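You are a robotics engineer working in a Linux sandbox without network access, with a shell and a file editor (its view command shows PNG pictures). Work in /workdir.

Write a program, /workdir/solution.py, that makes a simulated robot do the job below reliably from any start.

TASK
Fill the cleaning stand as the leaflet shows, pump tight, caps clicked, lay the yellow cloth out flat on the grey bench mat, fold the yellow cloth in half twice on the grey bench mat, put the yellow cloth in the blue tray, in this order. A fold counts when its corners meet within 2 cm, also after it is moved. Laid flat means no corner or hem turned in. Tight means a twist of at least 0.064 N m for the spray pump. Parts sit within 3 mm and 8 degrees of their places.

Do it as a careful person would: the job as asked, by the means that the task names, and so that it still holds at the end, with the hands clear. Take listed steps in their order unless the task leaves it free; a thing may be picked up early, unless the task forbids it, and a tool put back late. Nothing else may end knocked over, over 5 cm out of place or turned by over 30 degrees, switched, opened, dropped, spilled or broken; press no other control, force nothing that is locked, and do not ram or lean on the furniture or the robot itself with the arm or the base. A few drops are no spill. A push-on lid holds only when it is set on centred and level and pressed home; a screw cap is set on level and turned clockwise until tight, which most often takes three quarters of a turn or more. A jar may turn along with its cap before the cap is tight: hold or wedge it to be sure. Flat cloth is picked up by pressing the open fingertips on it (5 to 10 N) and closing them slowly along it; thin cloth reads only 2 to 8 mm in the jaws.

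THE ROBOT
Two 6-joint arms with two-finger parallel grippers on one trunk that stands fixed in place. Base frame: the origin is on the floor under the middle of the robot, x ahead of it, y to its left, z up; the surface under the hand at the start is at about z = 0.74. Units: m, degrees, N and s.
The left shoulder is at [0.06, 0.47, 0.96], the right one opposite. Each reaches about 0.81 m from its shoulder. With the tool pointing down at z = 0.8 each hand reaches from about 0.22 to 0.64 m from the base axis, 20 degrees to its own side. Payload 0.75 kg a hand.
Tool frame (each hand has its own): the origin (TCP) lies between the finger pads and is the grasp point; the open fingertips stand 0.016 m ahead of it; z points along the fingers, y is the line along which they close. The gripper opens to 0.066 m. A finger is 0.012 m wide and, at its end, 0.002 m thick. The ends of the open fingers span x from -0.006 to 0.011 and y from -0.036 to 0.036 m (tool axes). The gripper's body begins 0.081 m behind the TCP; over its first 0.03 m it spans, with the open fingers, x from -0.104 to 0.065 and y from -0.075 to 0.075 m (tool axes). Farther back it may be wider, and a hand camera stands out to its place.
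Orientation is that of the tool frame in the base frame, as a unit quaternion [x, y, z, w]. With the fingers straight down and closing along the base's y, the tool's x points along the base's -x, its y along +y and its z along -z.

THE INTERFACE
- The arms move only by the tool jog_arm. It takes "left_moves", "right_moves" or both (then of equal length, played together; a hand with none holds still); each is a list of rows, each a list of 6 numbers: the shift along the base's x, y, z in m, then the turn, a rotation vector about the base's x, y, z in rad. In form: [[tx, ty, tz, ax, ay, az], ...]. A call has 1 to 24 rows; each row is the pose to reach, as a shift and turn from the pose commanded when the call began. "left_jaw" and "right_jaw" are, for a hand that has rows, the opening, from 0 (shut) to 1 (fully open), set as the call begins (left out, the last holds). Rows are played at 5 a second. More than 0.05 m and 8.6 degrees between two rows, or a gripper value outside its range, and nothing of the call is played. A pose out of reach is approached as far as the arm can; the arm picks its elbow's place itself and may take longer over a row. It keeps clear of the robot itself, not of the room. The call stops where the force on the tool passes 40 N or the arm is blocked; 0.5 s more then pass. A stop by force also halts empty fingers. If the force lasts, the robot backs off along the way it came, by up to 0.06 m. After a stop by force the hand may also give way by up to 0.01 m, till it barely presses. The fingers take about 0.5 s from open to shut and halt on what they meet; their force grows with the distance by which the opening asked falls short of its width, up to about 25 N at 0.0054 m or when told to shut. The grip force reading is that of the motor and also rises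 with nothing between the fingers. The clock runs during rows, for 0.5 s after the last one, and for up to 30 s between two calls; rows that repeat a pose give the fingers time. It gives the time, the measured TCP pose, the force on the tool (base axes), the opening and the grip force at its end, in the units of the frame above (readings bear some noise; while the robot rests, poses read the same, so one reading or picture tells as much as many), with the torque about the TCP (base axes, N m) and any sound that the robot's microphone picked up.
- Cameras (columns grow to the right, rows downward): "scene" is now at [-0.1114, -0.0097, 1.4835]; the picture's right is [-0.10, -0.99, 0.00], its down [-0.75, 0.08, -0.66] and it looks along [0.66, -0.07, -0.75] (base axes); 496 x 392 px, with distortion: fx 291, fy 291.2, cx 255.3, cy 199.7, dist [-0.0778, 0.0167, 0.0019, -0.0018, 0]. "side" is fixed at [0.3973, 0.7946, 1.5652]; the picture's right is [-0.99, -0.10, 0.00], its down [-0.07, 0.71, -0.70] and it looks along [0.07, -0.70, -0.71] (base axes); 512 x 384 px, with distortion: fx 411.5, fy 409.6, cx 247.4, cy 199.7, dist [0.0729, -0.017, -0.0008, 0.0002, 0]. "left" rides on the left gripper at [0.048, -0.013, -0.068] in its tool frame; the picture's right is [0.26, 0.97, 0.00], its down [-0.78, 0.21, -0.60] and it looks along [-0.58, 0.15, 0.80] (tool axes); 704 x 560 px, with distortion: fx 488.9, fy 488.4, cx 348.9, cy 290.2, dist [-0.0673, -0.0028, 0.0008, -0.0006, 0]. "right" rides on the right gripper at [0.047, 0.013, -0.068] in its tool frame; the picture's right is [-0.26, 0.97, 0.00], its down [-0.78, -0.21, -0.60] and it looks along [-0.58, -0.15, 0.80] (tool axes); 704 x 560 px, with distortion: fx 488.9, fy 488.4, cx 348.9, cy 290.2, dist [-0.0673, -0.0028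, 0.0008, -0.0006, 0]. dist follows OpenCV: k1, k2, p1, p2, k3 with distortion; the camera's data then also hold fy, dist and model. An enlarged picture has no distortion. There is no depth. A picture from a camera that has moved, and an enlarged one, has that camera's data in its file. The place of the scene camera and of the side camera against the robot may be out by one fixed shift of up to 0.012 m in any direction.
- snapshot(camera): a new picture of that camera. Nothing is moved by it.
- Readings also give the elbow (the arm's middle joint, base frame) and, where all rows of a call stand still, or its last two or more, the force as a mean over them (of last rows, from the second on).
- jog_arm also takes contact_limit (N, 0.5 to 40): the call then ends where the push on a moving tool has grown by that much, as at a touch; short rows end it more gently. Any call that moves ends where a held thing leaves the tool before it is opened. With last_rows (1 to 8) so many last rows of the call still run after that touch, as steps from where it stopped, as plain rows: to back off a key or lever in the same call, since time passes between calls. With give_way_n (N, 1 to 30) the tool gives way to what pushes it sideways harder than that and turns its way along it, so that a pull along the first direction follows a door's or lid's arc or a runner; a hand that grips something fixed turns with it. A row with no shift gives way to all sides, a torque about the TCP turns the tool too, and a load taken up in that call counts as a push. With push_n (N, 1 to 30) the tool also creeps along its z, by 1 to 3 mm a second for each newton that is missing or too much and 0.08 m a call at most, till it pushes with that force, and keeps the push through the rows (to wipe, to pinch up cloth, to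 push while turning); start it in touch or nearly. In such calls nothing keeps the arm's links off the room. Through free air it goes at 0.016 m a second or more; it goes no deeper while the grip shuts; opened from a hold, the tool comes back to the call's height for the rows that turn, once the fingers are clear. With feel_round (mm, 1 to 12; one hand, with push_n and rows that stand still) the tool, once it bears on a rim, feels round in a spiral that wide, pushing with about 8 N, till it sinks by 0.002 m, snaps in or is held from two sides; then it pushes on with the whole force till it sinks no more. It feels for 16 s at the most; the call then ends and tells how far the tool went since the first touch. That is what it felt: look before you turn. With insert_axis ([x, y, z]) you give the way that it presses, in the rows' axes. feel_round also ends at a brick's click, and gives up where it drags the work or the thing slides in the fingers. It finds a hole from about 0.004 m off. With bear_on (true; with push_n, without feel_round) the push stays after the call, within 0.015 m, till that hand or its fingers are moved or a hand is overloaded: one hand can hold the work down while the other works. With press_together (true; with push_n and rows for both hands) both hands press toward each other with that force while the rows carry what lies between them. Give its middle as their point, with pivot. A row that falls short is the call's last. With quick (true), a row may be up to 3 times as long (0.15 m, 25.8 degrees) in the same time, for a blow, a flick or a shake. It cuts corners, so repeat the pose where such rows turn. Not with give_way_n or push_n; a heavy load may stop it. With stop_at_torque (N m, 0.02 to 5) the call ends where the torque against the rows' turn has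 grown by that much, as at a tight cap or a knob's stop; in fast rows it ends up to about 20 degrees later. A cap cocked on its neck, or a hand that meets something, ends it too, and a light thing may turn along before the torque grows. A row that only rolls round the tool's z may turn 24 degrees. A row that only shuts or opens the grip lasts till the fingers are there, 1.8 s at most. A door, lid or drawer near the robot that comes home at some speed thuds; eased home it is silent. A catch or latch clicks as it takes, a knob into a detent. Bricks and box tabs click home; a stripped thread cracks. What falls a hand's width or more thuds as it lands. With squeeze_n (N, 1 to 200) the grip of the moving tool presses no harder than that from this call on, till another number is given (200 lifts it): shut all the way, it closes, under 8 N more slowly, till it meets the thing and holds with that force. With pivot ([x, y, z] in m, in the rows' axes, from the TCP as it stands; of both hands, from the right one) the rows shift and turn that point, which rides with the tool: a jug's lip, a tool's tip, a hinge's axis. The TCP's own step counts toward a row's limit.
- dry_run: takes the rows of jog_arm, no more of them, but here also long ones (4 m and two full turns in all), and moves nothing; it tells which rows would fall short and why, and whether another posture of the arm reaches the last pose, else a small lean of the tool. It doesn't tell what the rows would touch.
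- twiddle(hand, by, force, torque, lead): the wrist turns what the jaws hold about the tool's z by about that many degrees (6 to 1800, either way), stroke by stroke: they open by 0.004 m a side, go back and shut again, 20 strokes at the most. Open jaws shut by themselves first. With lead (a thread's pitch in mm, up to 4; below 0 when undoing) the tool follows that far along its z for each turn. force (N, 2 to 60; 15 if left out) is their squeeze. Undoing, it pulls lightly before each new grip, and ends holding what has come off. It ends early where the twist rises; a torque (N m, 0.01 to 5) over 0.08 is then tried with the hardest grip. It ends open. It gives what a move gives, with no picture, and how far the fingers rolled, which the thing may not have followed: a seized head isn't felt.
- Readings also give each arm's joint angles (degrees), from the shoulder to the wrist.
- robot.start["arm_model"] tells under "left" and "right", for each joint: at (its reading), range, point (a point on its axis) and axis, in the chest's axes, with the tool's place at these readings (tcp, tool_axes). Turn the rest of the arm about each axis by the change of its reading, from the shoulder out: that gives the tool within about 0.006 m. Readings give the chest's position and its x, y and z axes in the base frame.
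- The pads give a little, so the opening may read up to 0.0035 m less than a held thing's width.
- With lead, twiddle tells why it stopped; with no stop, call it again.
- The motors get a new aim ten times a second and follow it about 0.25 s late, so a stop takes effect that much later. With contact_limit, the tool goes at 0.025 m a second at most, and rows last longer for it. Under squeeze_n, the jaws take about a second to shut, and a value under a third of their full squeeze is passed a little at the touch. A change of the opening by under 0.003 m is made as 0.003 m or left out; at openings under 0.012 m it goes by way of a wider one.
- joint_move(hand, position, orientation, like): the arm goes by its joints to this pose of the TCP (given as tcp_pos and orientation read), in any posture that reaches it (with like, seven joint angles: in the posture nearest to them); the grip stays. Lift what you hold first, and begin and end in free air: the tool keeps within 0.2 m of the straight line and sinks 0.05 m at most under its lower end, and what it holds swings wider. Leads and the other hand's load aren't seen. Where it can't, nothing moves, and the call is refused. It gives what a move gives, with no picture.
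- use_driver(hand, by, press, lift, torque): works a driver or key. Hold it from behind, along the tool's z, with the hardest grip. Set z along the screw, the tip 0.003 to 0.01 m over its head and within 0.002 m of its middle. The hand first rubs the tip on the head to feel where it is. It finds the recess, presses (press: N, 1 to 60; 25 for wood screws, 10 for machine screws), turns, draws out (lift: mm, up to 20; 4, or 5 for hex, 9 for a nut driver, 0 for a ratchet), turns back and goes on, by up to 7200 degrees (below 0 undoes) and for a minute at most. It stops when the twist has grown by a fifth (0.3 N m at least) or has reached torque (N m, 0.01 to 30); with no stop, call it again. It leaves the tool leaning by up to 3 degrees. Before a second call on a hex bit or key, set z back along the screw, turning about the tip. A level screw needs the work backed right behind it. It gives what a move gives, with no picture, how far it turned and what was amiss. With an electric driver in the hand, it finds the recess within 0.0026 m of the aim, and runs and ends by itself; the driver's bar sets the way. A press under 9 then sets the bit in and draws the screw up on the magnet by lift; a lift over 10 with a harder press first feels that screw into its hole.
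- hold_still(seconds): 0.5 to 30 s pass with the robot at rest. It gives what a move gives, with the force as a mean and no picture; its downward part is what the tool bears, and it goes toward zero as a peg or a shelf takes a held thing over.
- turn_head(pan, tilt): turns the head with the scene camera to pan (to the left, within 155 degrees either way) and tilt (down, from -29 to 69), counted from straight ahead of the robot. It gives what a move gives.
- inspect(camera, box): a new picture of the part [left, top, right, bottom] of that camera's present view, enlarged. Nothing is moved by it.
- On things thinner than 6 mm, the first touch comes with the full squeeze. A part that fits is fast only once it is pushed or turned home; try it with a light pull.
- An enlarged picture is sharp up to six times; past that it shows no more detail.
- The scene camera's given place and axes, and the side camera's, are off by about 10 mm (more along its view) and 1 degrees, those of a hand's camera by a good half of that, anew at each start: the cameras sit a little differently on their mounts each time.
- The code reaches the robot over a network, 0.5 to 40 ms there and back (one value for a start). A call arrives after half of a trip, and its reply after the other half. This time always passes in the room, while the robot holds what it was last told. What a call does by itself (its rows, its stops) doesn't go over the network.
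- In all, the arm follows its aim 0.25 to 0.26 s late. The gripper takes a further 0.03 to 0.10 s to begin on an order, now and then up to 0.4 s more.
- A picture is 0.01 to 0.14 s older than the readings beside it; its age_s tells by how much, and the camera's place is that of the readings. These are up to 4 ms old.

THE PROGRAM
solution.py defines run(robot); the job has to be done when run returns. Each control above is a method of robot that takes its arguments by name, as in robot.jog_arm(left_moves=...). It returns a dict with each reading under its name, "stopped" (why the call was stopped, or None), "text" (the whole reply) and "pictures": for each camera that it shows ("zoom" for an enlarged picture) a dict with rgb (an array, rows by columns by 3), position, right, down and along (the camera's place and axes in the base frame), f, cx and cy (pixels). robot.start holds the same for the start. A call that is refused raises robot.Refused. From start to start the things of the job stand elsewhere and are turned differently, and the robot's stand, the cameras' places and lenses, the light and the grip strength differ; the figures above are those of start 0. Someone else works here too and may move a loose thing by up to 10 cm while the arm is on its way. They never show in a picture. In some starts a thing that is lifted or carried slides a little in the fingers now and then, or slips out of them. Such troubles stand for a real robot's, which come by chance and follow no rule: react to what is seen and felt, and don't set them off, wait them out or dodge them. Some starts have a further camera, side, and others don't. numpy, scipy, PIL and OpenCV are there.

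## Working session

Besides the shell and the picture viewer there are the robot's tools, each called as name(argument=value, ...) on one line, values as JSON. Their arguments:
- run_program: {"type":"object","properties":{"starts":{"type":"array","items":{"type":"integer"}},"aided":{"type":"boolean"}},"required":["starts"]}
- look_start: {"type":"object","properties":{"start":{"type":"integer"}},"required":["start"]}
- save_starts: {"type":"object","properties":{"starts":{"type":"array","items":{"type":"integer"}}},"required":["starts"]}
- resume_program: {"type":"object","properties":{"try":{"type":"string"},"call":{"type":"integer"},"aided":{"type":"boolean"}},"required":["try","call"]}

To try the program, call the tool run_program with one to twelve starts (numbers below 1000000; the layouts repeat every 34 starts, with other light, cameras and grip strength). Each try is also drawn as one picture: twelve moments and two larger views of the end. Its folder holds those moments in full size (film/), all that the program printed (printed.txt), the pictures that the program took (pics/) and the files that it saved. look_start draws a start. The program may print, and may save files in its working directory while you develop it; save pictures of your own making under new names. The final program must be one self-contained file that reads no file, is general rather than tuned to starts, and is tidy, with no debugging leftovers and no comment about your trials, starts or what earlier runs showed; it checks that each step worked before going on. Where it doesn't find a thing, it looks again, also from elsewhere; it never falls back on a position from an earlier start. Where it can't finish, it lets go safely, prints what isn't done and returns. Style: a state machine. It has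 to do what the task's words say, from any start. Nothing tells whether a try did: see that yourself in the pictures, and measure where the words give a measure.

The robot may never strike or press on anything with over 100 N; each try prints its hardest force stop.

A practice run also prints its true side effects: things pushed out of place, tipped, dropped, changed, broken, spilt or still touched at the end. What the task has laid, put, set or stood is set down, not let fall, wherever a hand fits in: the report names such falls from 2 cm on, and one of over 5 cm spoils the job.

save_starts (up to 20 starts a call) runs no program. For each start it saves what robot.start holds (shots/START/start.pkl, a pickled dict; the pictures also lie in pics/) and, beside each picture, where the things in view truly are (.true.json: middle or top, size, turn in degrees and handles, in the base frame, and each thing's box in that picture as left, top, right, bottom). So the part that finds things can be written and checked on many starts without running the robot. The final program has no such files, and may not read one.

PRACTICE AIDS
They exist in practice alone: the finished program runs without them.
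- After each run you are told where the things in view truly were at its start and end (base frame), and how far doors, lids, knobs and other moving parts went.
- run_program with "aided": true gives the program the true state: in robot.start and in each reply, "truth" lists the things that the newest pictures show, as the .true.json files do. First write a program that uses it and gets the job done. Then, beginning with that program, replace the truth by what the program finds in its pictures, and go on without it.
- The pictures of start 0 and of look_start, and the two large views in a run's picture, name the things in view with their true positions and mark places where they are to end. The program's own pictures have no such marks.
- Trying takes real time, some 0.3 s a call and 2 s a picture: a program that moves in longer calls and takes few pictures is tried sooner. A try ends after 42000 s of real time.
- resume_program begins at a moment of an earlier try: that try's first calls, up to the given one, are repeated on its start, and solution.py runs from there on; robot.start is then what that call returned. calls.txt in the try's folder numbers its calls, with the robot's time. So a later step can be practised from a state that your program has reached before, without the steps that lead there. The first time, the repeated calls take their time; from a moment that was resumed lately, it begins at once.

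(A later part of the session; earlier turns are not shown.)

```bash
cd /workdir; cat parts/p00_base.py parts/p10_kin.py parts/p20_body.py
```

```text
"""Fill the cleaning stand, then flatten, fold and put away the yellow cloth.

The program calibrates both arms and the cameras against each other, finds every thing by
fitting its shape to the pictures, and works through the job as a state machine in which
each state checks its own result. Lengths are in metres, angles in radians.
"""
import itertools

import cv2
import numpy as np
from scipy import ndimage
from scipy.optimize import least_squares
from scipy.spatial import cKDTree
from scipy.spatial.transform import Rotation

MM = 1e-3
DEG = np.pi / 180
UP = np.array([0.0, 0.0, 1.0])
TABLE = 0.74
HANDS = ("left", "right")


class Trouble(Exception):
    """A step did not work out; the state machine looks again and retries it."""


def note(*words):
    """Report progress."""
    print(*words)


# ---------------------------------------------------------------- geometry

def unit(v):
    v = np.asarray(v, float)
    return v / np.maximum(np.linalg.norm(v, axis=-1, keepdims=True), 1e-12)


def length(v):
    return np.linalg.norm(v, axis=-1)


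def wrap(angle):
    return (angle + np.pi) % (2 * np.pi) - np.pi


def heading(angle):
    return np.array([np.cos(angle), np.sin(angle), 0.0])


def bearing(v):
    return np.arctan2(v[1], v[0])


def at_height(point, z):
    return np.array([point[0], point[1], z])


def rot_y(a):
    c, s = np.cos(a), np.sin(a)
    return np.array([[c, 0, s], [0, 1, 0], [-s, 0, c]])


def rot_z(a):
    c, s = np.cos(a), np.sin(a)
    return np.array([[c, -s, 0], [s, c, 0], [0, 0, 1]])


def turn(rotvec):
    return cv2.Rodrigues(np.asarray(rotvec, float))[0]


def rotvec_of(matrix):
    return Rotation.from_matrix(matrix).as_rotvec()


def turn_between(a, b):
    """The shortest rotation that takes direction a to direction b."""
    axis = np.cross(a, b)
    return turn(unit(axis) * np.arctan2(length(axis), np.dot(a, b)))


def angle_between(a, b):
    return np.arctan2(length(np.cross(a, b)), np.dot(a, b))


def across(axis):
    """Two unit vectors at right angles to the axis and to each other."""
    first = unit(np.cross(axis, UP if abs(axis[2]) < 0.9 else [1.0, 0.0, 0.0]))
    return first, np.cross(axis, first)


def frame_along(way):
    return np.c_[(*across(unit(way)), unit(way))]


def tool_down(yaw, tilt=0.0):
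    """Fingers down, leaning by tilt toward the heading yaw, along which the camera looks."""
    return rot_z(yaw) @ rot_y(-tilt) @ np.diag([-1.0, 1.0, -1.0])


class Pose:
    """A place p and the axes R, as columns."""

    def __init__(self, p, R):
        self.p = np.array(p, float)
        self.R = np.array(R, float)

    def __mul__(self, other):
        return Pose(self.p + self.R @ other.p, self.R @ other.R)

    def inverse(self):
        return Pose(-self.R.T @ self.p, self.R.T)

    def world(self, points):
        return np.asarray(points) @ self.R.T + self.p

    def local(self, points):
        return (np.asarray(points) - self.p) @ self.R

    def shifted(self, shift):
        return Pose(self.p + shift, self.R)

    def nudged(self, six):
        """Shifted and turned along its own axes."""
        return self * Pose(six[:3], turn(six[3:]))

    def offset_to(self, other):
        """The shift and the rotation vector that lead to the other pose, in base axes."""
        return np.r_[other.p - self.p, rotvec_of(other.R @ self.R.T)]

    def toward(self, other, share):
        step = self.offset_to(other) * share
        return Pose(self.p + step[:3], turn(step[3:]) @ self.R)


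# ---------------------------------------------------------------- pictures

class View:
    """A picture with the camera that took it: its lens, its pose, and the reading that this is based on."""

    def __init__(self, picture, camera, basis, pose):
        self.rgb, self.camera, self.basis, self.pose = picture["rgb"], camera, basis, pose
        self.postures = {}
        self.focal = np.array([picture["f"], picture.get("fy", picture["f"])], float)
        self.centre = np.array([picture["cx"], picture["cy"]], float)
        self.dist = np.array(picture.get("dist", np.zeros(5)), float)
        self.size = np.array(self.rgb.shape[1::-1])
        self.hidden = np.zeros(self.rgb.shape[:2], bool)
        self.cache = {}

    def project(self, points):
        local = self.pose.local(points)
        flat = local[..., :2] / np.maximum(local[..., 2:], 1e-5)
        if self.dist.any():
            k1, k2, p1, p2, k3 = self.dist
            near = np.clip(flat, -1.1, 1.1)
            x, y = near[..., 0], near[..., 1]
            r2 = x * x + y * y
            gain = r2 * (k1 + r2 * (k2 + r2 * k3))
            flat = flat + np.stack([x * gain + 2 * p1 * x * y + p2 * (r2 + 2 * x * x),
                                    y * gain + 2 * p2 * x * y + p1 * (r2 + 2 * y * y)], -1)
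        return flat * self.focal + self.centre

    def undistort(self, pixels):
        flat = (np.asarray(pixels, float) - self.centre) / self.focal
        if not self.dist.any() or not flat.size:
            return flat
        return cv2.undistortPointsIter(flat.reshape(-1, 1, 2), np.eye(3), self.dist, None, None,
                                       (3, 12, 1e-7)).reshape(flat.shape)

    def rays(self, pixels):
        flat = self.undistort(pixels)
        return unit(np.concatenate([flat, np.ones_like(flat[..., :1])], -1) @ self.pose.R.T)

    def on_level(self, pixels, z):
        """Where the rays through these pixels meet the height z."""
        rays = self.rays(pixels)
        return self.pose.p + rays * ((z - self.pose.p[2]) / rays[..., 2])[..., None]

    def shows(self, pixels, margin=0):
        """Which pixels lie in the picture and are not hidden by the robot."""
        inside = ((pixels >= margin) & (pixels <= self.size - 1 - margin)).all(-1)
        return inside & ~self.pick(self.hidden, pixels)

    def pick(self, image, pixels):
        at = np.clip(np.rint(pixels), 0, self.size - 1).astype(int)
        return image[at[..., 1], at[..., 0]]

    def pixel_size(self, point):
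        return length(point - self.pose.p) / self.focal[0]


def sample(image, pixels):
    """The image's values at an array (rows, columns, 2) of places between pixels."""
    at = np.ascontiguousarray(pixels, np.float32)
    return cv2.remap(image, at, None, cv2.INTER_LINEAR, borderMode=cv2.BORDER_REPLICATE)


def given_pose(picture):
    u, _, v = np.linalg.svd(np.c_[picture["right"], picture["down"], picture["along"]])
    return Pose(picture["position"], u @ v)


# ---------------------------------------------------------------- the arms' build

SHOULDER = {"left": np.array([0.06, 0.47, 0.96]), "right": np.array([0.06, -0.47, 0.96])}
UPPER_ARM, FOREARM, WRIST_TO_TCP = 0.30585, 0.3, 0.2
ELBOW_CRANK = 11.23 * DEG
JAW_SPAN = 0.066
CAMERA_MOUNT = {
    "left": Pose([0.0476, -0.0126, -0.0685], turn(np.array([-31.15, -23.96, 72.43]) * DEG)),
    "right": Pose([0.0476, 0.0126, -0.0683], turn(np.array([-25.63, -33.39, 100.81]) * DEG)),
}


def chain(hand, q):
    """The elbow, the wrist, the tool's pose and the joints' axes at the joint angles q."""
    waist = rot_z(q[0])
    upper = waist @ rot_y(q[1])
    fore = upper @ rot_y(q[2])
    rolled = fore @ rot_z(q[3])
    tool = rolled @ rot_y(q[4]) @ rot_z(q[5])
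    elbow = SHOULDER[hand] + upper[:, 2] * UPPER_ARM
    wrist = elbow + fore[:, 2] * FOREARM
    axes = np.array([UP, waist[:, 1], waist[:, 1], fore[:, 2], rolled[:, 1], tool[:, 2]])
    return elbow, wrist, Pose(wrist + tool[:, 2] * WRIST_TO_TCP, tool), axes


def forward(hand, q):
    return chain(hand, q)[2]


def jacobian(hand, q):
    elbow, wrist, tool, axes = chain(hand, q)
    pivots = np.array([SHOULDER[hand], SHOULDER[hand], elbow, wrist, wrist, wrist])
    return np.r_[np.cross(axes, tool.p - pivots).T, axes.T]


def inverse(hand, pose):
    """Joint angles for a tool pose, elbow up; the arm is straight where it falls short."""
    to_wrist = pose.p - pose.R[:, 2] * WRIST_TO_TCP - SHOULDER[hand]
    cosine = (to_wrist @ to_wrist - UPPER_ARM ** 2 - FOREARM ** 2) / (2 * UPPER_ARM * FOREARM)
    elbow = np.arccos(min(1.0, max(-1.0, cosine)))
    waist = bearing(to_wrist)
    shoulder = (np.arctan2(np.hypot(*to_wrist[:2]), to_wrist[2])
                - np.arctan2(FOREARM * np.sin(elbow), UPPER_ARM + FOREARM * np.cos(elbow)))
    m = (rot_z(waist) @ rot_y(shoulder + elbow)).T @ pose.R
    return np.array([waist, shoulder, elbow, np.arctan2(m[1, 2], m[0, 2]),
                     np.arccos(min(1.0, max(-1.0, m[2, 2]))), np.arctan2(m[2, 1], -m[2, 0])])


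def read_joints(hand, reply):
    """The motors' angles, from the joint readings and the tool pose reading together."""
    a = np.array(reply[hand + "_joint angles"]) * DEG
    side = -1 if hand == "left" else 1
    q = np.array([side * a[0], a[1] + ELBOW_CRANK, a[3] - ELBOW_CRANK, side * a[4], a[5], side * a[6]])
    read = Pose(reply[hand + "_tcp_pos"], Rotation.from_quat(reply[hand + "_orientation"]).as_matrix())
    weights = np.repeat([1 / (0.25 * MM), 1 / (0.06 * DEG)], 3)
    rows = np.r_[jacobian(hand, q) * weights[:, None], np.eye(6) / (0.03 * DEG)]
    misses = np.r_[forward(hand, q).offset_to(read) * weights, np.zeros(6)]
    return q + np.linalg.lstsq(rows, misses, rcond=None)[0]


# ---------------------------------------------------------------- the gripper's bulk

FINGER_SECTIONS = np.array([[16.3, -2, 9, 2], [-10, -11.5, 13, 14.5], [-45, -24, 19, 26], [-77, -22, 18, 22]]) * MM
GRIPPER_BOXES = np.array([[[-28, 28], [-75, 75], [-108, -77]], [[-108, -28], [-22, 22], [-135, -98]],
                          [[28, 66], [-27, 27], [-92, -67]], [[-38, 38], [-38, 38], [-228, -108]]]) * MM
FINGERTIP = np.array([0.0035, 0.0, 0.016])


def finger_pieces(width):
    """Both fingers as lists of eight corners, in the tool's axes."""
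    return [np.array([[x, side * (width / 2 + y), z] for z, *xs, thick in FINGER_SECTIONS[k:k + 2]
                      for x in xs for y in (0, thick)]) for k in range(3) for side in (-1, 1)]


def body_pieces():
    return [np.array(list(itertools.product(*box))) for box in GRIPPER_BOXES]


def skin(corners, spacing):
    """Points all over the surface of a piece with eight corners."""
    cube = corners.reshape(2, 2, 2, 3)
    shares = [np.linspace(0, 1, int(length(np.diff(cube, axis=k)).max() / spacing) + 2) for k in range(3)]
    grid = np.stack(np.meshgrid(*shares, indexing="ij"), -1).reshape(-1, 3)
    grid = grid[((grid == 0) | (grid == 1)).any(1)]
    weights = np.stack([1 - grid, grid], -1)
    return np.einsum("ni,nj,nk,ijkc->nc", weights[:, 0], weights[:, 1], weights[:, 2], cube)


BODY_SKIN = np.concatenate([skin(piece, 0.02) for piece in body_pieces()])
FINGER_SKIN = np.concatenate([skin(piece, 0.007 + 0.002 * k) for k, piece in enumerate(finger_pieces(0.002))])


def finger_skin(width):
    return FINGER_SKIN + np.outer(np.sign(FINGER_SKIN[:, 1]), [0, width / 2 - 0.001, 0])


def link_piece(start, end, radius):
    first, second = across(unit(end - start))
    return np.array([p + radius * (a * first + b * second) for p in (start, end) for a in (-1, 1) for b in (-1, 1)])


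FOREARM_SKIN = skin(link_piece(np.zeros(3), UP * FOREARM, 0.034), 0.05)


def arm_pieces(hand, q, width):
    """The fingers, the gripper's body, the forearm and the upper arm, in base axes."""
    elbow, wrist, tool, _ = chain(hand, q)
    return ([tool.world(piece) for piece in finger_pieces(width) + body_pieces()]
            + [link_piece(elbow, wrist, 0.036), link_piece(SHOULDER[hand], elbow, 0.05)])


def arm_skin(hand, pose, width):
    """Points on the fingers, then on the gripper's body and the forearm, with the tool at this pose."""
    elbow, wrist, _, _ = chain(hand, inverse(hand, pose))
    return np.r_[pose.world(np.r_[finger_skin(width), BODY_SKIN]), Pose(wrist, frame_along(elbow - wrist)).world(FOREARM_SKIN)]


def hide_pieces(view, pieces):
    """Mark the pixels that these convex pieces cover."""
    cover = np.zeros(view.hidden.shape, np.uint8)
    for piece in pieces:
        local = view.pose.local(skin(piece, 0.03))
        local = local[unit(local)[:, 2] > 0.25]
        if len(local) > 2:
            cv2.fillConvexPoly(cover, cv2.convexHull(np.rint(view.project(view.pose.world(local))).astype(np.int32)), 1)
    view.hidden = cv2.dilate(cover, np.ones((5, 5), np.uint8)) > 0


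def within_reach(hand, pose, bend=16 * DEG):
    """Whether the joints can take the tool there, with some room to their limits."""
    q = inverse(hand, pose)
    return (q[1] < 79 * DEG and bend < q[2] < 136 * DEG and abs(q[3]) < 150 * DEG
            and 10 * DEG < q[4] < 120 * DEG and abs(q[5]) < 166 * DEG)


def fingertip_drop(R, width):
    """How far the fingertips reach below the TCP."""
    return -(np.concatenate(finger_pieces(width)[:2]) @ R[2]).min()
```

```bash
cd /workdir; cat parts/p40_arm.py parts/p55_things.py
```

```text
# ---------------------------------------------------------------- moving the arms

ROW_SHIFT, ROW_TURN, MOST_ROWS = 0.048, 8.3 * DEG, 24
COMPLIANCE = np.array([0.25, 0.14, 0.13, 0.8, 0.8, 5.0]) * DEG  # of each joint, per N m


def straight(hand, start, end, step):
    """Poses on the straight way, turning the way round that the wrist can go."""
    move = start.offset_to(end)
    if length(move[3:]) > 1.5:
        halfway = forward(hand, (inverse(hand, start) + inverse(hand, end)) / 2).R
        move[3:] = min(move[3:], move[3:] - 2 * np.pi * unit(move[3:]),
                       key=lambda way: length(rotvec_of(turn(way / 2) @ start.R @ halfway.T)))
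    return [Pose(start.p + move[:3] * s, turn(move[3:] * s) @ start.R) for s in eased(move, step)]


def by_joints(hand, start, end, step):
    """Poses on the way on which all joints turn evenly."""
    first, last = inverse(hand, start), inverse(hand, end)
    move = np.r_[start.offset_to(end)[:3], (last - first)[3:] * 1.2]
    return [forward(hand, first + (last - first) * s) for s in eased(move, step)]


def eased(move, step):
    """The shares of a move that its rows reach; a fast move ends on a short row."""
    rows = max(length(move[:3]) / step, length(move[3:]) / (7.5 * DEG))
    count = max(1, int(np.ceil(rows)))
    shares = np.arange(1, count + 1) / count
    return np.r_[shares[:-1], 1 - 0.2 / count, 1] if rows > 0.5 and step > 0.015 else shares


class Arm:
    """One arm: where it truly is, and how far its soft, rubbing joints have to be led."""

    def __init__(self, hand, calibration, reply):
        self.hand = hand
        self.calibration = calibration
        self.read(reply)
        self.aim = self.q.copy()
        self.lean = np.zeros(6)
        self.anchored = False

    def read(self, reply):
        self.q = read_joints(self.hand, reply)
        self.width = reply[self.hand + "_grip_width"]
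        self.force = np.array(reply[self.hand + "_contact_force"])

    @property
    def pose(self):
        return forward(self.hand, self.q + self.calibration.offsets(self.hand))

    def give(self, q):
        """How far each joint sags under its aim, and the half width of its friction band."""
        _, wrist, tool, axes = chain(self.hand, q)
        lever = (length((wrist - SHOULDER[self.hand])[:2]) + length((tool.p - SHOULDER[self.hand])[:2])) / 2
        hanging = -np.cross(axes[3:5], tool.p - wrist)[:, 2]
        sag = np.array([0, 3.0 * lever - 0.15, 0.4, 1.7 * hanging[0], 1.7 * hanging[1] - 0.05, 0])
        band = np.array([0.2, 0.45 + 1.6 * lever, 0.5, 0.35, 0.3, 0.3])
        return sag * DEG, band * DEG

    def aims_along(self, poses):
        """Joint aims that lead the true tool through the poses."""
        aims, place = [], self.q.copy()
        for pose in poses:
            q = inverse(self.hand, pose) - self.calibration.offsets(self.hand)
            sag, band = self.give(q)
            moves = np.abs(q - place) > 0.25 * DEG
            self.lean = np.where(moves, np.sign(q - place), self.lean * [0.5, 1, 0.8, 0.5, 0.5, 0.5])
            place = np.where(moves, q, place)
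            aims.append(q - sag + self.lean * band)
        return aims

    def pushing(self, force):
        """The change of the joints' aims that makes a blocked tool push with that force."""
        return COMPLIANCE * (force @ jacobian(self.hand, self.q)[:3])


class Cell:
    """The robot with both arms and its cameras."""

    def __init__(self, robot):
        self.robot = robot
        self.calibration = Calibration()
        self.arms = {hand: Arm(hand, self.calibration, robot.start) for hand in HANDS}
        self.lens = dict(robot.start["pictures"])
        self.heard = ""

    def call(self, control, **arguments):
        try:
            reply = getattr(self.robot, control)(**arguments)
        except self.robot.Refused as refusal:
            raise Trouble(f"{control} was refused: {refusal}") from refusal
        for arm in self.arms.values():
            if arm.hand + "_tcp_pos" in reply:
                arm.read(reply)
        self.heard += reply["text"]
        return reply

    def anchor(self, hand, pose):
        """Go there by the joints, through free air; afterwards the commanded pose is known."""
        arm = self.arms[hand]
        aim = arm.aims_along([pose])[-1]
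        commanded = forward(hand, aim)
        self.call("joint_move", hand=hand, position=commanded.p.tolist(),
                  orientation=Rotation.from_matrix(commanded.R).as_quat().tolist())
        arm.aim, arm.anchored = aim, True

    def play(self, aims, jaws=None, **options):
        """Send joint aims, a list for each hand, as rows; returns why the robot stopped, if it did."""
        count = max(len(own) for own in aims.values())
        rows = {hand: [self.arms[hand].aim] for hand in aims}
        for k in range(count):
            ends = {hand: own[min(k, len(own) - 1)] for hand, own in aims.items()}
            steps = [forward(hand, rows[hand][-1]).offset_to(forward(hand, ends[hand])) for hand in aims]
            parts = int(max(max(length(s[:3]) / ROW_SHIFT, length(s[3:]) / ROW_TURN) for s in steps)) + 1
            for hand in aims:
                rows[hand] += list(np.linspace(rows[hand][-1], ends[hand], parts + 1)[1:])
        pending = {hand: own[1:] for hand, own in rows.items()}
        stopped = None
        while any(pending.values()) and not stopped:
            arguments = dict(options)
            for hand in aims:
                arm, batch = self.arms[hand], pending[hand][:MOST_ROWS]
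                start = forward(hand, arm.aim)
                arguments[hand + "_moves"] = [start.offset_to(forward(hand, aim)).tolist() for aim in batch]
                if jaws and hand in jaws:
                    arguments[hand + "_jaw"] = float(np.clip(jaws[hand] / JAW_SPAN, 0, 1))
                arm.aim, pending[hand] = batch[-1], pending[hand][MOST_ROWS:]
            stopped = self.call("jog_arm", **arguments)["stopped"]
        if stopped:
            for hand in aims:
                self.lose_anchor(hand)
        return stopped

    def lose_anchor(self, hand):
        """The robot has changed the arm's aim by itself, to about where the arm is."""
        arm = self.arms[hand]
        arm.aim, arm.anchored = arm.q.copy(), False

    def follow(self, paths, jaws=None, **options):
        """Lead the hands through lists of true poses."""
        stopped = self.play({hand: self.arms[hand].aims_along(path) for hand, path in paths.items()}, jaws, **options)
        if stopped:
            raise Trouble("the move was stopped: " + stopped)

    def move(self, hand, pose, step=0.04, jaw=None, **options):
        self.move_both({hand: pose}, step, None if jaw is None else {hand: jaw}, **options)

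    def move_both(self, poses, step=0.04, jaws=None, **options):
        self.follow({hand: straight(hand, self.arms[hand].pose, pose, step) for hand, pose in poses.items()}, jaws, **options)

    def grip(self, jaws, rows=1, **options):
        """Stand still while the fingers go to these openings."""
        self.play({hand: [self.arms[hand].aim] * rows for hand in jaws}, jaws, **options)

    def view(self, camera, around=None, margin=0.0):
        """A new picture, or the part of it around some points, enlarged, with a margin in metres."""
        if around is None:
            picture = self.lens[camera] = self.call("snapshot", camera=camera)["pictures"][camera]
        else:
            whole, points = self.placed(camera, self.lens[camera]), np.reshape(around, (-1, 3))
            pixels = whole.project(points)
            half = np.ptp(pixels, axis=0) / 2 + margin / whole.pixel_size(points.mean(0))
            half = whole.size * np.clip((half / whole.size).max(), 1 / 12, 0.5)
            middle = np.clip((pixels.min(0) + pixels.max(0)) / 2, half, whole.size - half)
            box = np.rint(np.r_[middle - half, middle + half]).astype(int).tolist()
            picture = self.call("inspect", camera=camera, box=box)["pictures"]["zoom"]
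        view = self.placed(camera, picture)
        view.postures = {hand: (arm.q, arm.width) for hand, arm in self.arms.items()}
        self.hide_arms(view)
        return view

    def placed(self, camera, picture):
        basis = given_pose(picture) if camera == "scene" else self.arms[camera].q
        return View(picture, camera, basis, self.calibration.camera_pose(camera, basis))

    def hide_arms(self, view):
        pieces = []
        for hand, (q, width) in view.postures.items():
            pieces += arm_pieces(hand, q + self.calibration.offsets(hand), width)[:6 if hand == view.camera else None]
        hide_pieces(view, pieces)


def looking_at(hand, place, yaw, target):
    """The tool pose at this place whose camera has the target between and above the fingers."""
    pose = Pose(place, tool_down(yaw))
    for _ in range(3):
        camera = pose * CAMERA_MOUNT[hand]
        pose.R = turn_between(camera.R @ unit([0, -0.08, 1]), unit(target - camera.p)) @ pose.R
    return pose


# ---------------------------------------------------------------- the things of the job

class Rest:
    """A way in which a thing may rest on the table, with the spots of colour that it then shows.

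    A spot is (x, y, z, radius, colour) in mm, before the thing is turned to one of its yaws; the
    radius brings the spot round to the side that faces the camera. Blanks are spots just beside
    the thing, which lack its first colour.
    """

    def __init__(self, pose, spots, blanks, yaws=(0,)):
        self.pose, self.spots, self.yaws = pose, spots, np.array(yaws) * DEG
        self.blanks = [(x, y, *spots[0][2:]) for x, y in blanks]


def around(reach):
    return [(reach, 0), (-reach, 0), (0, reach), (0, -reach)]


def standing(shape, bands, foot=0):
    spots = [(0, 0, foot + z, radius, colour) for radius, z, colour in bands]
    return Rest(Pose(UP * foot * MM, np.eye(3)), spots, around(shape.radius / MM + 12))


def in_block(shape, bands):
    return standing(shape, bands, HOLE_FLOOR / MM)


def upside_down(shape, bands):
    return Rest(Pose(UP * shape.height, rot_y(np.pi)), standing(shape, bands).spots, around(shape.radius / MM + 12))


def lying(shape, bands, pitch=0):
    R = rot_y((90 + pitch) * DEG)
    lowest = (shape.profile[:, 1] * R[2, 2] - shape.profile[:, 0] * np.cos(pitch * DEG)).min()
    pose = Pose([-bands[0][1] * MM, 0, -lowest], R)
    spots = [(*(pose.world(UP * z * MM) / MM), 0, colour) for _, z, colour in bands]
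    return Rest(pose, spots, around(shape.radius / MM + 12)[2:], range(0, 360, 10))


def head_down(shape, bands):
    return lying(shape, bands, 4)


class Part:
    """A loose part: its shape, its bands of colour as (radius, height, colour), and its rests, the likeliest first.

    Each grip is (height on the part, distance ahead of the TCP) in mm; only the first serves for mounting it.
    """

    def __init__(self, shape, bands, rests, grips, squeeze):
        self.shape, self.bands, self.squeeze = shape, bands, squeeze
        self.rests = [rest(shape, bands) for rest in rests]
        self.grips = np.array(grips) * MM
        self.skin = shape.skin()


class Grip:
    """A hold on a part, with the fingers leaning off its axis; held is the part's pose in the tool's axes."""

    def __init__(self, name, lean, height, ahead, aside=0.003):
        self.name, self.part, self.height = name, PARTS[name], height
        self.width = 2 * self.part.shape.radius_at(height)
        R = rot_y(np.pi + lean)
        self.held = Pose([aside, 0, ahead] - R[:, 2] * height, R)

    def opening(self, gap):
        return min(self.width + gap, JAW_SPAN)


HOLE_FLOOR = 4 * MM
PARTS = {
    "dust blower": Part(
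        Turned([(14.3, 0), (14.8, 1), (14.8, 21.4), (20, 32.4), (22.8, 43.6), (21.8, 55.4), (15.6, 67.4),
                (6.4, 76.5), (5.4, 78.4), (4.7, 86.1), (2.4, 92.2), (1.6, 118)], [(5.4, 78.4)]),
        [(22, 48, "orange"), (14.8, 12, "orange"), (12, 70, "orange"), (4, 86, "dark")],
        (standing, lying), grips=[(46, 7)], squeeze=10),
    "dust brush": Part(
        Turned([(6.7, 0), (6.7, 84.4), (8.3, 99.4), (8, 106.2), (4.2, 110)], [(6.7, 70), (6.7, 84.4)]),
        [(6.7, 40, "red"), (6.7, 60, "red"), (8, 98, "dark")],
        (in_block, lying), grips=[(60, 6)], squeeze=18),
    "green cap": Part(
        Turned([(12.6, 0), (12.6, 15), (11.8, 16)], [(11.8, 16)], 1.5),
        [(0, 15, "green"), (12.6, 7, "green")],
        (standing, lying, upside_down), grips=[(9.5, 11)], squeeze=20),
    "blue cap": Part(
        Turned([(11, 0), (11, 19.1), (9.5, 21.5)], [(9.5, 21.5)], 1.5),
        [(0, 20, "blue"), (11, 9, "blue")],
        (standing, lying, upside_down), grips=[(12.5, 10)], squeeze=20),
    "spray bottle": Part(
        Turned([(15.8, 0), (16.8, 1), (16.8, 61.2), (16.6, 63.6), (14.4, 68.4), (8.5, 71.8), (8.5, 81.6)],
               [(16.8, 25.4), (16.8, 59.2), (6.2, 81.6)]),
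        [(16.8, 34, "navy"), (16.8, 52, "navy"), (13, 69, "white")],
        (standing, lying), grips=[(48, 5)], squeeze=15),
    "spray pump": Part(
        Turned([(1.3, 0), (1.3, 45), (3.6, 48.5), (3.6, 58.5), (11.2, 58.5), (11.2, 70.5), (9, 72), (9, 76),
                (6.6, 76.5), (6.6, 88.5)], spacing=1.5),
        [(11.2, 66, "black"), (11.2, 61, "black"), (6.6, 83, "white")],
        (head_down,), grips=[(64.5, 10), (84, 12.5)], squeeze=20),
    "swab tube": Part(
        Turned([(11.7, 0), (12.2, 0.7), (12.2, 66.8), (10.8, 67.8), (10.8, 75)], [(12.2, 29.2), (12.2, 59)]),
        [(0, 75, "white"), (12.2, 14, "dim")],
        (standing, lying), grips=[(52, 6)], squeeze=15),
}

# Where each part goes, in the leaflet's order: on what, how high on it, and the height of the rim that it passes.
MOUNTS = {"spray bottle": ("stand", 4, 26.5), "spray pump": ("spray bottle", 20, 81.6),
          "blue cap": ("spray pump", 71, 88.5), "dust brush": ("stand", 4, 26.5), "swab tube": ("stand", 4, 26.5),
          "green cap": ("swab tube", 66.5, 75), "dust blower": ("stand", 4, 26.5)}
HOLES = {"spray bottle": (-62.3, 4.4, 17.5), "dust brush": (-14, 4.4, 7.2),
         "swab tube": (22, 4.4, 12.4), "dust blower": (68.2, 4.4, 15.3)}
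UNTURNED = Pose(np.zeros(3), np.eye(3))
FIXTURES = {
    "stand": (Slab((200, 67, 26.5), 5, list(HOLES.values())),
              Rest(UNTURNED, [(x, y, 26, 0, "dark") for x in range(-90, 91, 36) for y in (-20, 0, 25)],
                   [(x, y) for x in (-80, 0, 80) for y in (-70, 45)] + [(x, y) for x in (-114, 114) for y in (-15, 15)],
                   range(-126, -53, 3))),
    "block": (Slab((110, 48, 24), 4),
              Rest(UNTURNED, [(x, y, 22, 0, "wood") for x in (-46, 0, 46) for y in (-16, 16)],
                   [(x, y) for x in (-40, 40) for y in (-50, 50)] + [(-70, 0), (70, 0)], range(-180, 0, 5))),
    "tray": (Slab((210, 210, 22), 14, spacing=6),
             Rest(UNTURNED, [(x, y, 14, 0, "blue") for x in (-88, 0, 88) for y in (-88, 0, 88)],
                  around(124), range(-45, 45, 5))),
}
POST, POST_PLACE = Turned([(11, 0), (11, 64)]), np.array([30, 0, 0]) * MM
LEAFLET, LEAFLET_LEAN = Slab((282, 420, 4), 0, spacing=12), 20 * DEG
```

```bash
cd /workdir; cat parts/p60_see.py parts/p65_bench.py
```

```text
# ---------------------------------------------------------------- finding things

HUES = {"blue": (-0.47, 0.36, 0.13), "navy": (-0.25, 0.21, 0.1), "green": (-0.57, -0.42, 0.18),
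        "orange": (0.74, -1.05, 0.25), "red": (0.9, -0.25, 0.22), "wood": (0.25, -0.31, 0.1),
        "yellow": (0.16, -1.0, 0.3)}
DARKNESS = {"dark": (-0.35, -0.7), "black": (-0.65, -1.05)}
CELL = 0.004
CELLS = np.stack(np.meshgrid(np.arange(0.14, 0.76, CELL), np.arange(-0.68, 0.68, CELL), [TABLE], indexing="ij"), -1)[:, :, 0]
MID_BENCH = CELLS[35:120:2, 80:260:2].reshape(-1, 3)


def cell_values(grid, points):
    """The values that a map of the bench's cells has under these points."""
    index = np.clip(np.rint((points[..., :2] - CELLS[0, 0, :2]) / CELL).astype(int), 0, np.array(grid.shape) - 1)
    return grid[index[..., 0], index[..., 1]]


def ramp(values, low, high):
    return np.clip((values - low) / (high - low), 0, 1)


def tones(view):
    """Redness, blueness and brightness of each pixel, as logarithms against the grey mat."""
    if "tones" not in view.cache:
        rgb = cv2.GaussianBlur(view.rgb.astype(np.float32), (0, 0), 0.8)
        pixels = view.project(MID_BENCH)
        seen = view.pick(rgb, pixels[view.shows(pixels)])
        seen = seen[(seen.mean(1) > 70) & (np.ptp(seen, axis=1) < 0.22 * seen.mean(1))]
        mat = np.median(seen, 0) if len(seen) > 20 else np.full(3, 128, np.float32)
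        red, green, blue = cv2.split(np.log(rgb / mat + 0.04))
        view.cache["tones"] = np.dstack([red - green, blue - green, np.maximum(np.maximum(red, green), blue)])
    return view.cache["tones"]


def likeness(tone, colour):
    """How well, from 0 to 1, these tones match that colour."""
    redness, blueness, bright = np.moveaxis(tone, -1, 0)
    if colour in HUES:
        red, blue, spread = HUES[colour]
        off = ((redness - red) ** 2 + (blueness - blue) ** 2) / (2 * spread ** 2)
        return np.exp(-off ** 2) * ramp(bright, -1.5, -1.1)
    tint = np.hypot(redness, blueness)
    if colour in DARKNESS:
        return ramp(bright, *DARKNESS[colour]) * ramp(tint, 0.5, 0.3)
    brightness = {"white": ramp(bright, 0.08, 0.3), "grey": ramp(bright, -0.7, -0.4),
                  "dim": ramp(bright, 0, -0.2) * ramp(bright, -1.0, -0.7)}
    return brightness[colour] * ramp(tint, 0.2, 0.1)


def votes(views, cells, z, radius, colour):
    """For each of the cells, the share of the views that see that colour at that height over it."""
    total, count = np.zeros(cells.shape[:2]), np.full(cells.shape[:2], 0.1 + 0.02 * len(views))
    for view in views:
        points = cells + UP * z * MM
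        if radius:
            points = points + unit((view.pose.p - cells) * [1, 1, 0]) * radius * MM
        pixels = view.project(points)
        shown = view.shows(pixels, 2)
        total[shown] += likeness(view.pick(tones(view), pixels[shown]), colour)
        count += shown
    return (total / count).astype(np.float32)


def likely_poses(rest, views, allowed, count):
    """The allowed places where a resting thing's colours show best, as (score, pose); blanks count on open ground only."""
    border = int(max(np.hypot(*spot[:2]) for spot in rest.spots + rest.blanks) * MM / CELL) + 2
    window = tuple(slice(max(0, along.min() - border), along.max() + border) for along in np.nonzero(allowed))
    cells, allowed = CELLS[window], allowed[window]
    maps = {kind: votes(views, cells, *kind) for kind in {spot[2:] for spot in rest.spots}}

    ground = ndimage.binary_erosion(allowed, iterations=3, border_value=1) | ~ndimage.binary_fill_holes(allowed)

    def mean_of(spots, yaw, weight=1):
        shifts = [rot_z(yaw) @ [x, y, 0] * MM / CELL for x, y, *_ in spots]
        return np.mean([cv2.warpAffine(maps[spot[2:]] * weight, np.float32([[1, 0, -shift[1]], [0, 1, -shift[0]]]),
                                       allowed.shape[::-1]) for spot, shift in zip(spots, shifts)], 0)

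    groups = [[spot for spot in rest.spots if spot[4] == colour] for colour in {spot[4] for spot in rest.spots}]
    scores = np.array([np.prod([mean_of(group, yaw) for group in groups], 0) ** (1 / len(groups))
                       - mean_of(rest.blanks, yaw, ground) for yaw in rest.yaws])
    best = cv2.GaussianBlur(scores.max(0), (0, 0), 0.8) * allowed
    peaks = np.argwhere((best == ndimage.maximum_filter(best, 7)) & (best > 0.08))
    peaks = peaks[np.argsort(-best[tuple(peaks.T)])[:count]]
    return [(best[i, j], Pose(cells[i, j], rot_z(rest.yaws[scores[:, i, j].argmax()])) * rest.pose) for i, j in peaks]


def colour_share(name, thing, views, others=()):
    """How well a part's bands of colour show where it is supposed to be; None if they are out of sight."""
    found = []
    for view in views:
        for radius, z, colour in PARTS[name].bands:
            centre, axis = thing.point(z * MM), thing.pose.R[:, 2]
            point = (centre + unit(np.cross(axis, np.cross(view.pose.p - centre, axis))) * radius * MM)[None]
            if view.shows(view.project(point), 3)[0] and not thing.covered(point, view, others)[0]:
                found.append(likeness(view.pick(tones(view), view.project(point)), colour)[0])
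    return np.mean(found) if found else None


def table_freedom(thing, shift):
    """How a thing that rests on the table may be off its supposed pose."""
    axis = thing.pose.R[:, 2]
    shifts = np.diag([shift, shift, 1.0 * MM])
    if is_lying(thing):
        return twists(shifts, [UP * 8 * DEG, np.cross(UP, axis) * 2 * DEG], axis * thing.shape.height * 0.6)
    if isinstance(thing.shape, Slab):
        return twists(shifts, [UP * 3 * DEG])
    return twists(shifts, np.eye(3)[:2] * 0.3 * DEG)


def home_in(thing, views, others=(), reach=6 * MM):
    """Fit a resting thing that is known to about that reach; returns the share of its edges that show."""
    take_best(thing, views, level_search(reach, max(1.0 * MM, reach / 7)), others, reach / 3)
    if is_lying(thing):
        take_best(thing, views, twists(np.outer(np.arange(-18, 19) * MM, thing.pose.R[:, 2] * [1, 1, 0])), others)
    if isinstance(thing.shape, Slab) or is_lying(thing):
        step = min(1.5 * DEG, 1.2 * MM / thing.shape.radius)
        take_best(thing, views, grid_of(yaw_search(thing, 7 * step, step), level_search(2 * MM, 1 * MM)), others)
    return fit_edges(thing, views, table_freedom(thing, 3 * MM), others)


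def is_lying(thing):
    return abs(thing.pose.R[2, 2]) < 0.7


def yaw_search(thing, reach, step):
    return twists(turns=np.outer(np.arange(-reach, reach + step / 2, step), UP),
                  about=thing.pose.R[:, 2] * thing.shape.height * 0.7)


def best_heading(thing, pivot, views, others):
    """The lying thing, turned about the pivot and shifted a little to where its edges show best."""
    def trial(yaw):
        choice = Thing(thing.shape, Pose(pivot, rot_z(yaw)) * thing.pose.shifted(-pivot))
        tries = grid_of(yaw_search(choice, 8 * DEG, 4 * DEG), level_search(10 * MM, 2.5 * MM))
        return take_best(choice, views, tries, others, 2 * MM), choice

    choices = [choice for _, choice in sorted(map(trial, np.arange(0, 360, 20) * DEG), key=lambda pair: -pair[0])[:4]]
    return max(choices, key=lambda choice: home_in(choice, views, others, 3 * MM))


def sharpest(views, point, count):
    """The views that show the point, the sharpest first."""
    showing = [view for view in views if view.shows(view.project(point[None]), 10)[0]]
    return sorted(showing, key=lambda view: view.pixel_size(point))[:count]


def search(shape, rest, views, allowed, others=(), count=3):
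    """The best match for a resting thing on the allowed cells, as (colour score, share of edges, thing)."""
    found = []
    for score, pose in likely_poses(rest, views, allowed, count):
        if not found or score > 0.5 * found[0][0]:
            thing = Thing(shape, pose)
            near = sharpest(views, thing.point(shape.height / 2), 5)
            if is_lying(thing):
                thing = best_heading(thing, (pose * rest.pose.inverse()).p, near[:4], others)
            found.append((score, home_in(thing, near, others, 14 * MM if isinstance(shape, Slab) else 6 * MM), thing))
    return max(found, key=lambda match: match[0] * match[1], default=(0, 0, None))


def find_mat(views):
    """The cells of the grey mat, with what stands on it."""
    grey = (votes(views, CELLS, 0, 0, "grey") > 0.5).astype(np.uint8)
    _, labels, stats, _ = cv2.connectedComponentsWithStats(cv2.morphologyEx(grey, cv2.MORPH_OPEN, np.ones((5, 5))))
    if len(stats) < 2:
        raise Trouble("the grey mat is not in sight")
    cells = np.argwhere(labels == 1 + stats[1:, cv2.CC_STAT_AREA].argmax())
    near = cells[cells[:, 0] < cells[:, 0].min() + 0.25 / CELL]
    mat = np.zeros(grey.shape, bool)
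    mat[int(np.percentile(near[:, 0], 0.6)):, near[:, 1].min():int(np.percentile(near[:, 1], 99.8)) + 1] = True
    return mat


def find_leaflet(landmarks, stand, mat, view):
    """The leaflet behind the stand: on the plane of most landmarks there, where the view shows print."""
    points = landmarks[(landmarks[:, 2] > TABLE + 0.03) & (length((landmarks - stand)[:, :2]) < 0.4)] - stand

    def support(plane):
        return np.sum(np.abs(points @ heading(plane[0]) - points[:, 2] * np.tan(LEAFLET_LEAN) - plane[1]) < 0.003)

    yaw, depth = max(itertools.product(np.arange(-30, 31) * DEG, np.arange(0.03, 0.26, 0.003)), key=support)
    R = rot_z(yaw) @ rot_y(LEAFLET_LEAN - np.pi / 2)
    middle = stand + heading(yaw) * depth + R @ (LEAFLET.size * [0.5, 0, -1])
    sides = np.arange(-0.5, 0.35, 0.003)
    sheet = middle + sides[:, None, None] * R[:, 1] + np.arange(-0.1, 0.08, 0.003)[:, None] * R[:, 0]
    busy = np.tanh(sample(length(np.concatenate(gradients(view, 1.0), 2)), view.project(sheet)) / 3).mean(1)
    busy[sheet[:, 0, 1] > CELLS[mat][:, 1].max() + 0.02] = 0
    side = sides[ndimage.uniform_filter1d(busy, int(LEAFLET.size[1] / 0.003), mode="constant").argmax()]
    leaflet = Thing(LEAFLET, Pose(middle + side * R[:, 1], R))
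    take_best(leaflet, [view], twists(np.outer(np.arange(-0.04, 0.02, 0.002), R[:, 1])))
    return leaflet


# ---------------------------------------------------------------- the bench

PARKED = {"left": Pose([0.22, 0.56, 1.05], tool_down(0)), "right": Pose([0.24, -0.52, 1.05], tool_down(0))}
# Viewpoints round the stand: x from the stand, y, z and the hand's yaw in degrees.
VIEWPOINTS = {"left": [(-0.20, 0.46, 0.97, -50), (-0.30, 0.34, 1.03, -80), (-0.26, 0.17, 0.96, -5),
                       (-0.08, 0.10, 0.96, 60), (-0.07, 0.34, 0.99, -55)],
              "right": [(-0.07, -0.12, 0.96, 40), (-0.08, -0.12, 1.08, 120), (-0.07, -0.30, 0.96, 120),
                        (-0.23, -0.30, 1.02, 30), (-0.29, -0.14, 0.98, 70)]}
PLATFORM_EDGE = np.array([0.178, 0.862])  # x and z of the upper front edge of the robot's body
IN_REACH = np.min([length((CELLS - SHOULDER[hand])[..., :2]) for hand in HANDS], 0) < 0.76


class Bench:
    """Where the things on the bench are, and how much room there is between them."""

    def __init__(self, cell):
        self.cell = cell
        self.things = {}
        self.mounted = set()
        self.mat = np.ones(CELLS.shape[:2], bool)
        self.heap = np.zeros(CELLS.shape[:2])

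    def survey(self):
        """Look round the stand with all cameras, calibrate them, and find everything."""
        cell = self.cell
        cell.call("turn_head", pan=3, tilt=50)
        wide = cell.view("scene")
        guesses = likely_poses(FIXTURES["stand"][1], [wide], find_mat([wide]), 1)
        if not guesses:
            raise Trouble("the stand is not in sight")
        stand = guesses[0][1].p + UP * 0.03
        views = [cell.view("scene", stand + [-0.1, 0, 0], 0.27), cell.view("scene", stand + [0.1, -0.04, 0.08], 0.22)]
        views += self.look_round(stand)
        support = cell.calibration.solve(views)
        if any(sum(count >= 12 for view, count in zip(views, support) if view.camera == camera) < least
               for camera, least in (("scene", 1), ("left", 3), ("right", 3))):
            raise Trouble("the cameras do not see enough of the same features")
        wide.pose = cell.calibration.camera_pose("scene", wide.basis)
        for view in views + [wide]:
            cell.hide_arms(view)
        self.mat = find_mat([wide])
        self.things = {"leaflet": find_leaflet(cell.calibration.landmarks, at_height(stand, TABLE), self.mat, wide)}
        views += self.overview()
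        for name in list(FIXTURES) + list(PARTS):
            if not self.locate(name, views) and name in ("stand", "tray"):
                raise Trouble(f"the {name} is not in sight")

    def look_round(self, target):
        """Pictures of a place from both hands' cameras, taken from all sides."""
        cell, views = self.cell, []
        for spots in zip(*VIEWPOINTS.values()):
            cell.move_both({hand: looking_at(hand, [min(target[0], 0.62) + x, y, z], yaw * DEG, target + [0.02, 0, 0.02])
                            for hand, (x, y, z, yaw) in zip(VIEWPOINTS, spots)}, 0.045, dict.fromkeys(HANDS, JAW_SPAN))
            views += [cell.view(hand) for hand in HANDS]
        cell.move_both(PARKED, 0.045)
        return views

    def mat_point(self, ahead, right):
        """The point of the mat that far from its near left corner."""
        cells = CELLS[self.mat]
        return np.array([cells[:, 0].min() + ahead, cells[:, 1].max() - right, TABLE])

    def overview(self):
        """Enlarged pictures of the whole mat; they also tell where the cloth lies."""
        views = [self.cell.view("scene", self.mat_point(0.21, right), 0.2) for right in (0.17, 0.46, 0.72)]
        self.mark_cloth(views)
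        return views

    def mark_cloth(self, views):
        cloth = ndimage.binary_opening(votes(views, CELLS, 8, 0, "yellow") > 0.4)
        self.heap = np.minimum(0.006 * cloth + ndimage.distance_transform_edt(cloth) * CELL, 0.055)

    def open_cells(self, but):
        """The cells on and beside the mat on which no other thing is known to stand."""
        allowed = ndimage.binary_dilation(self.mat, iterations=4) & IN_REACH
        for name, thing in self.things.items():
            if name == "leaflet":
                local = thing.pose.local(CELLS)
                allowed &= (local[..., 2] > 0) | (np.abs(local[..., 1]) > LEAFLET.size[1] / 2)
            elif name != but and {name, but} - {"block", "post", "dust brush"}:
                allowed &= thing.distance(CELLS + UP * 0.011) > 0.004
        return allowed

    def others(self, *but):
        return [thing for name, thing in self.things.items() if name not in but]

    def locate(self, name, views):
        """Search the views for a thing, in each way that it may rest; returns whether it was found."""
        shape, *rests = FIXTURES[name] if name in FIXTURES else (PARTS[name].shape, *PARTS[name].rests)
        allowed, matches = self.open_cells(name), []
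        for rest in rests:
            colour, edges, thing = search(shape, rest, views, allowed, self.others(name, "post"))
            if colour > 0.2 and edges > 0.33:
                matches.append((edges * colour ** 0.3, thing))
                if edges > 0.6:
                    break
        if not matches:
            self.things.pop(name, None)
            return False
        thing = self.things[name] = max(matches, key=lambda match: match[0])[1]
        if name == "dust brush" and "block" in self.things and "post" not in self.things:
            block = self.things["block"].pose.p
            self.things["post"] = Thing(POST, Pose(at_height(2 * block - thing.pose.p, TABLE), np.eye(3)))
        return True

    def forget(self, name):
        self.things.pop(name, None)
        self.mounted.discard(name)

    def refresh(self, more_views=()):
        """Check that the loose parts are where they were, and search for those that are not."""
        views = self.overview() + list(more_views)
        for name in [name for name in PARTS if name in self.things and name not in self.mounted]:
            thing, others = Thing(PARTS[name].shape, self.things[name].pose), self.others(name)
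            share = colour_share(name, thing, views, others)
            if share is not None and share < 0.3 and fit_edges(thing, views, table_freedom(thing, 2 * MM), others) < 0.45:
                del self.things[name]
        for name in PARTS:
            if name not in self.things:
                self.locate(name, views)

    def room(self, points, ignore=()):
        """How far each of the points keeps from the things and the robot's body."""
        heap = cell_values(self.heap, points) * ("cloth" not in ignore)
        room = np.where(heap > 0, np.maximum(points[:, 2] - TABLE - heap, 0.004), 1.0)
        room = np.minimum(room, length(np.maximum(points[:, ::2] - PLATFORM_EDGE, 0)))
        for name, thing in self.things.items():
            if name not in ignore:
                room = np.minimum(room, thing.distance(points))
        return room

    def arm_room(self, hand, pose, width, ignore=()):
        """How far the arm keeps from everything; the fingers may come nearer than the rest, and reach the table."""
        points = arm_skin(hand, pose, width)
        fingers, rest = points[:len(FINGER_SKIN)], points[len(FINGER_SKIN):]
        rest = rest[(rest[:, 2] < TABLE + 0.18) | (self.things["leaflet"].distance(rest) < 0.05)]
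        room = min(self.room(fingers, ignore).min(), 3 * (fingers[:, 2].min() - TABLE) + 0.008)
        return min(room, self.room(rest, ignore).min() - 0.006, rest[:, 2].min() - TABLE - 0.01) if len(rest) else room
```

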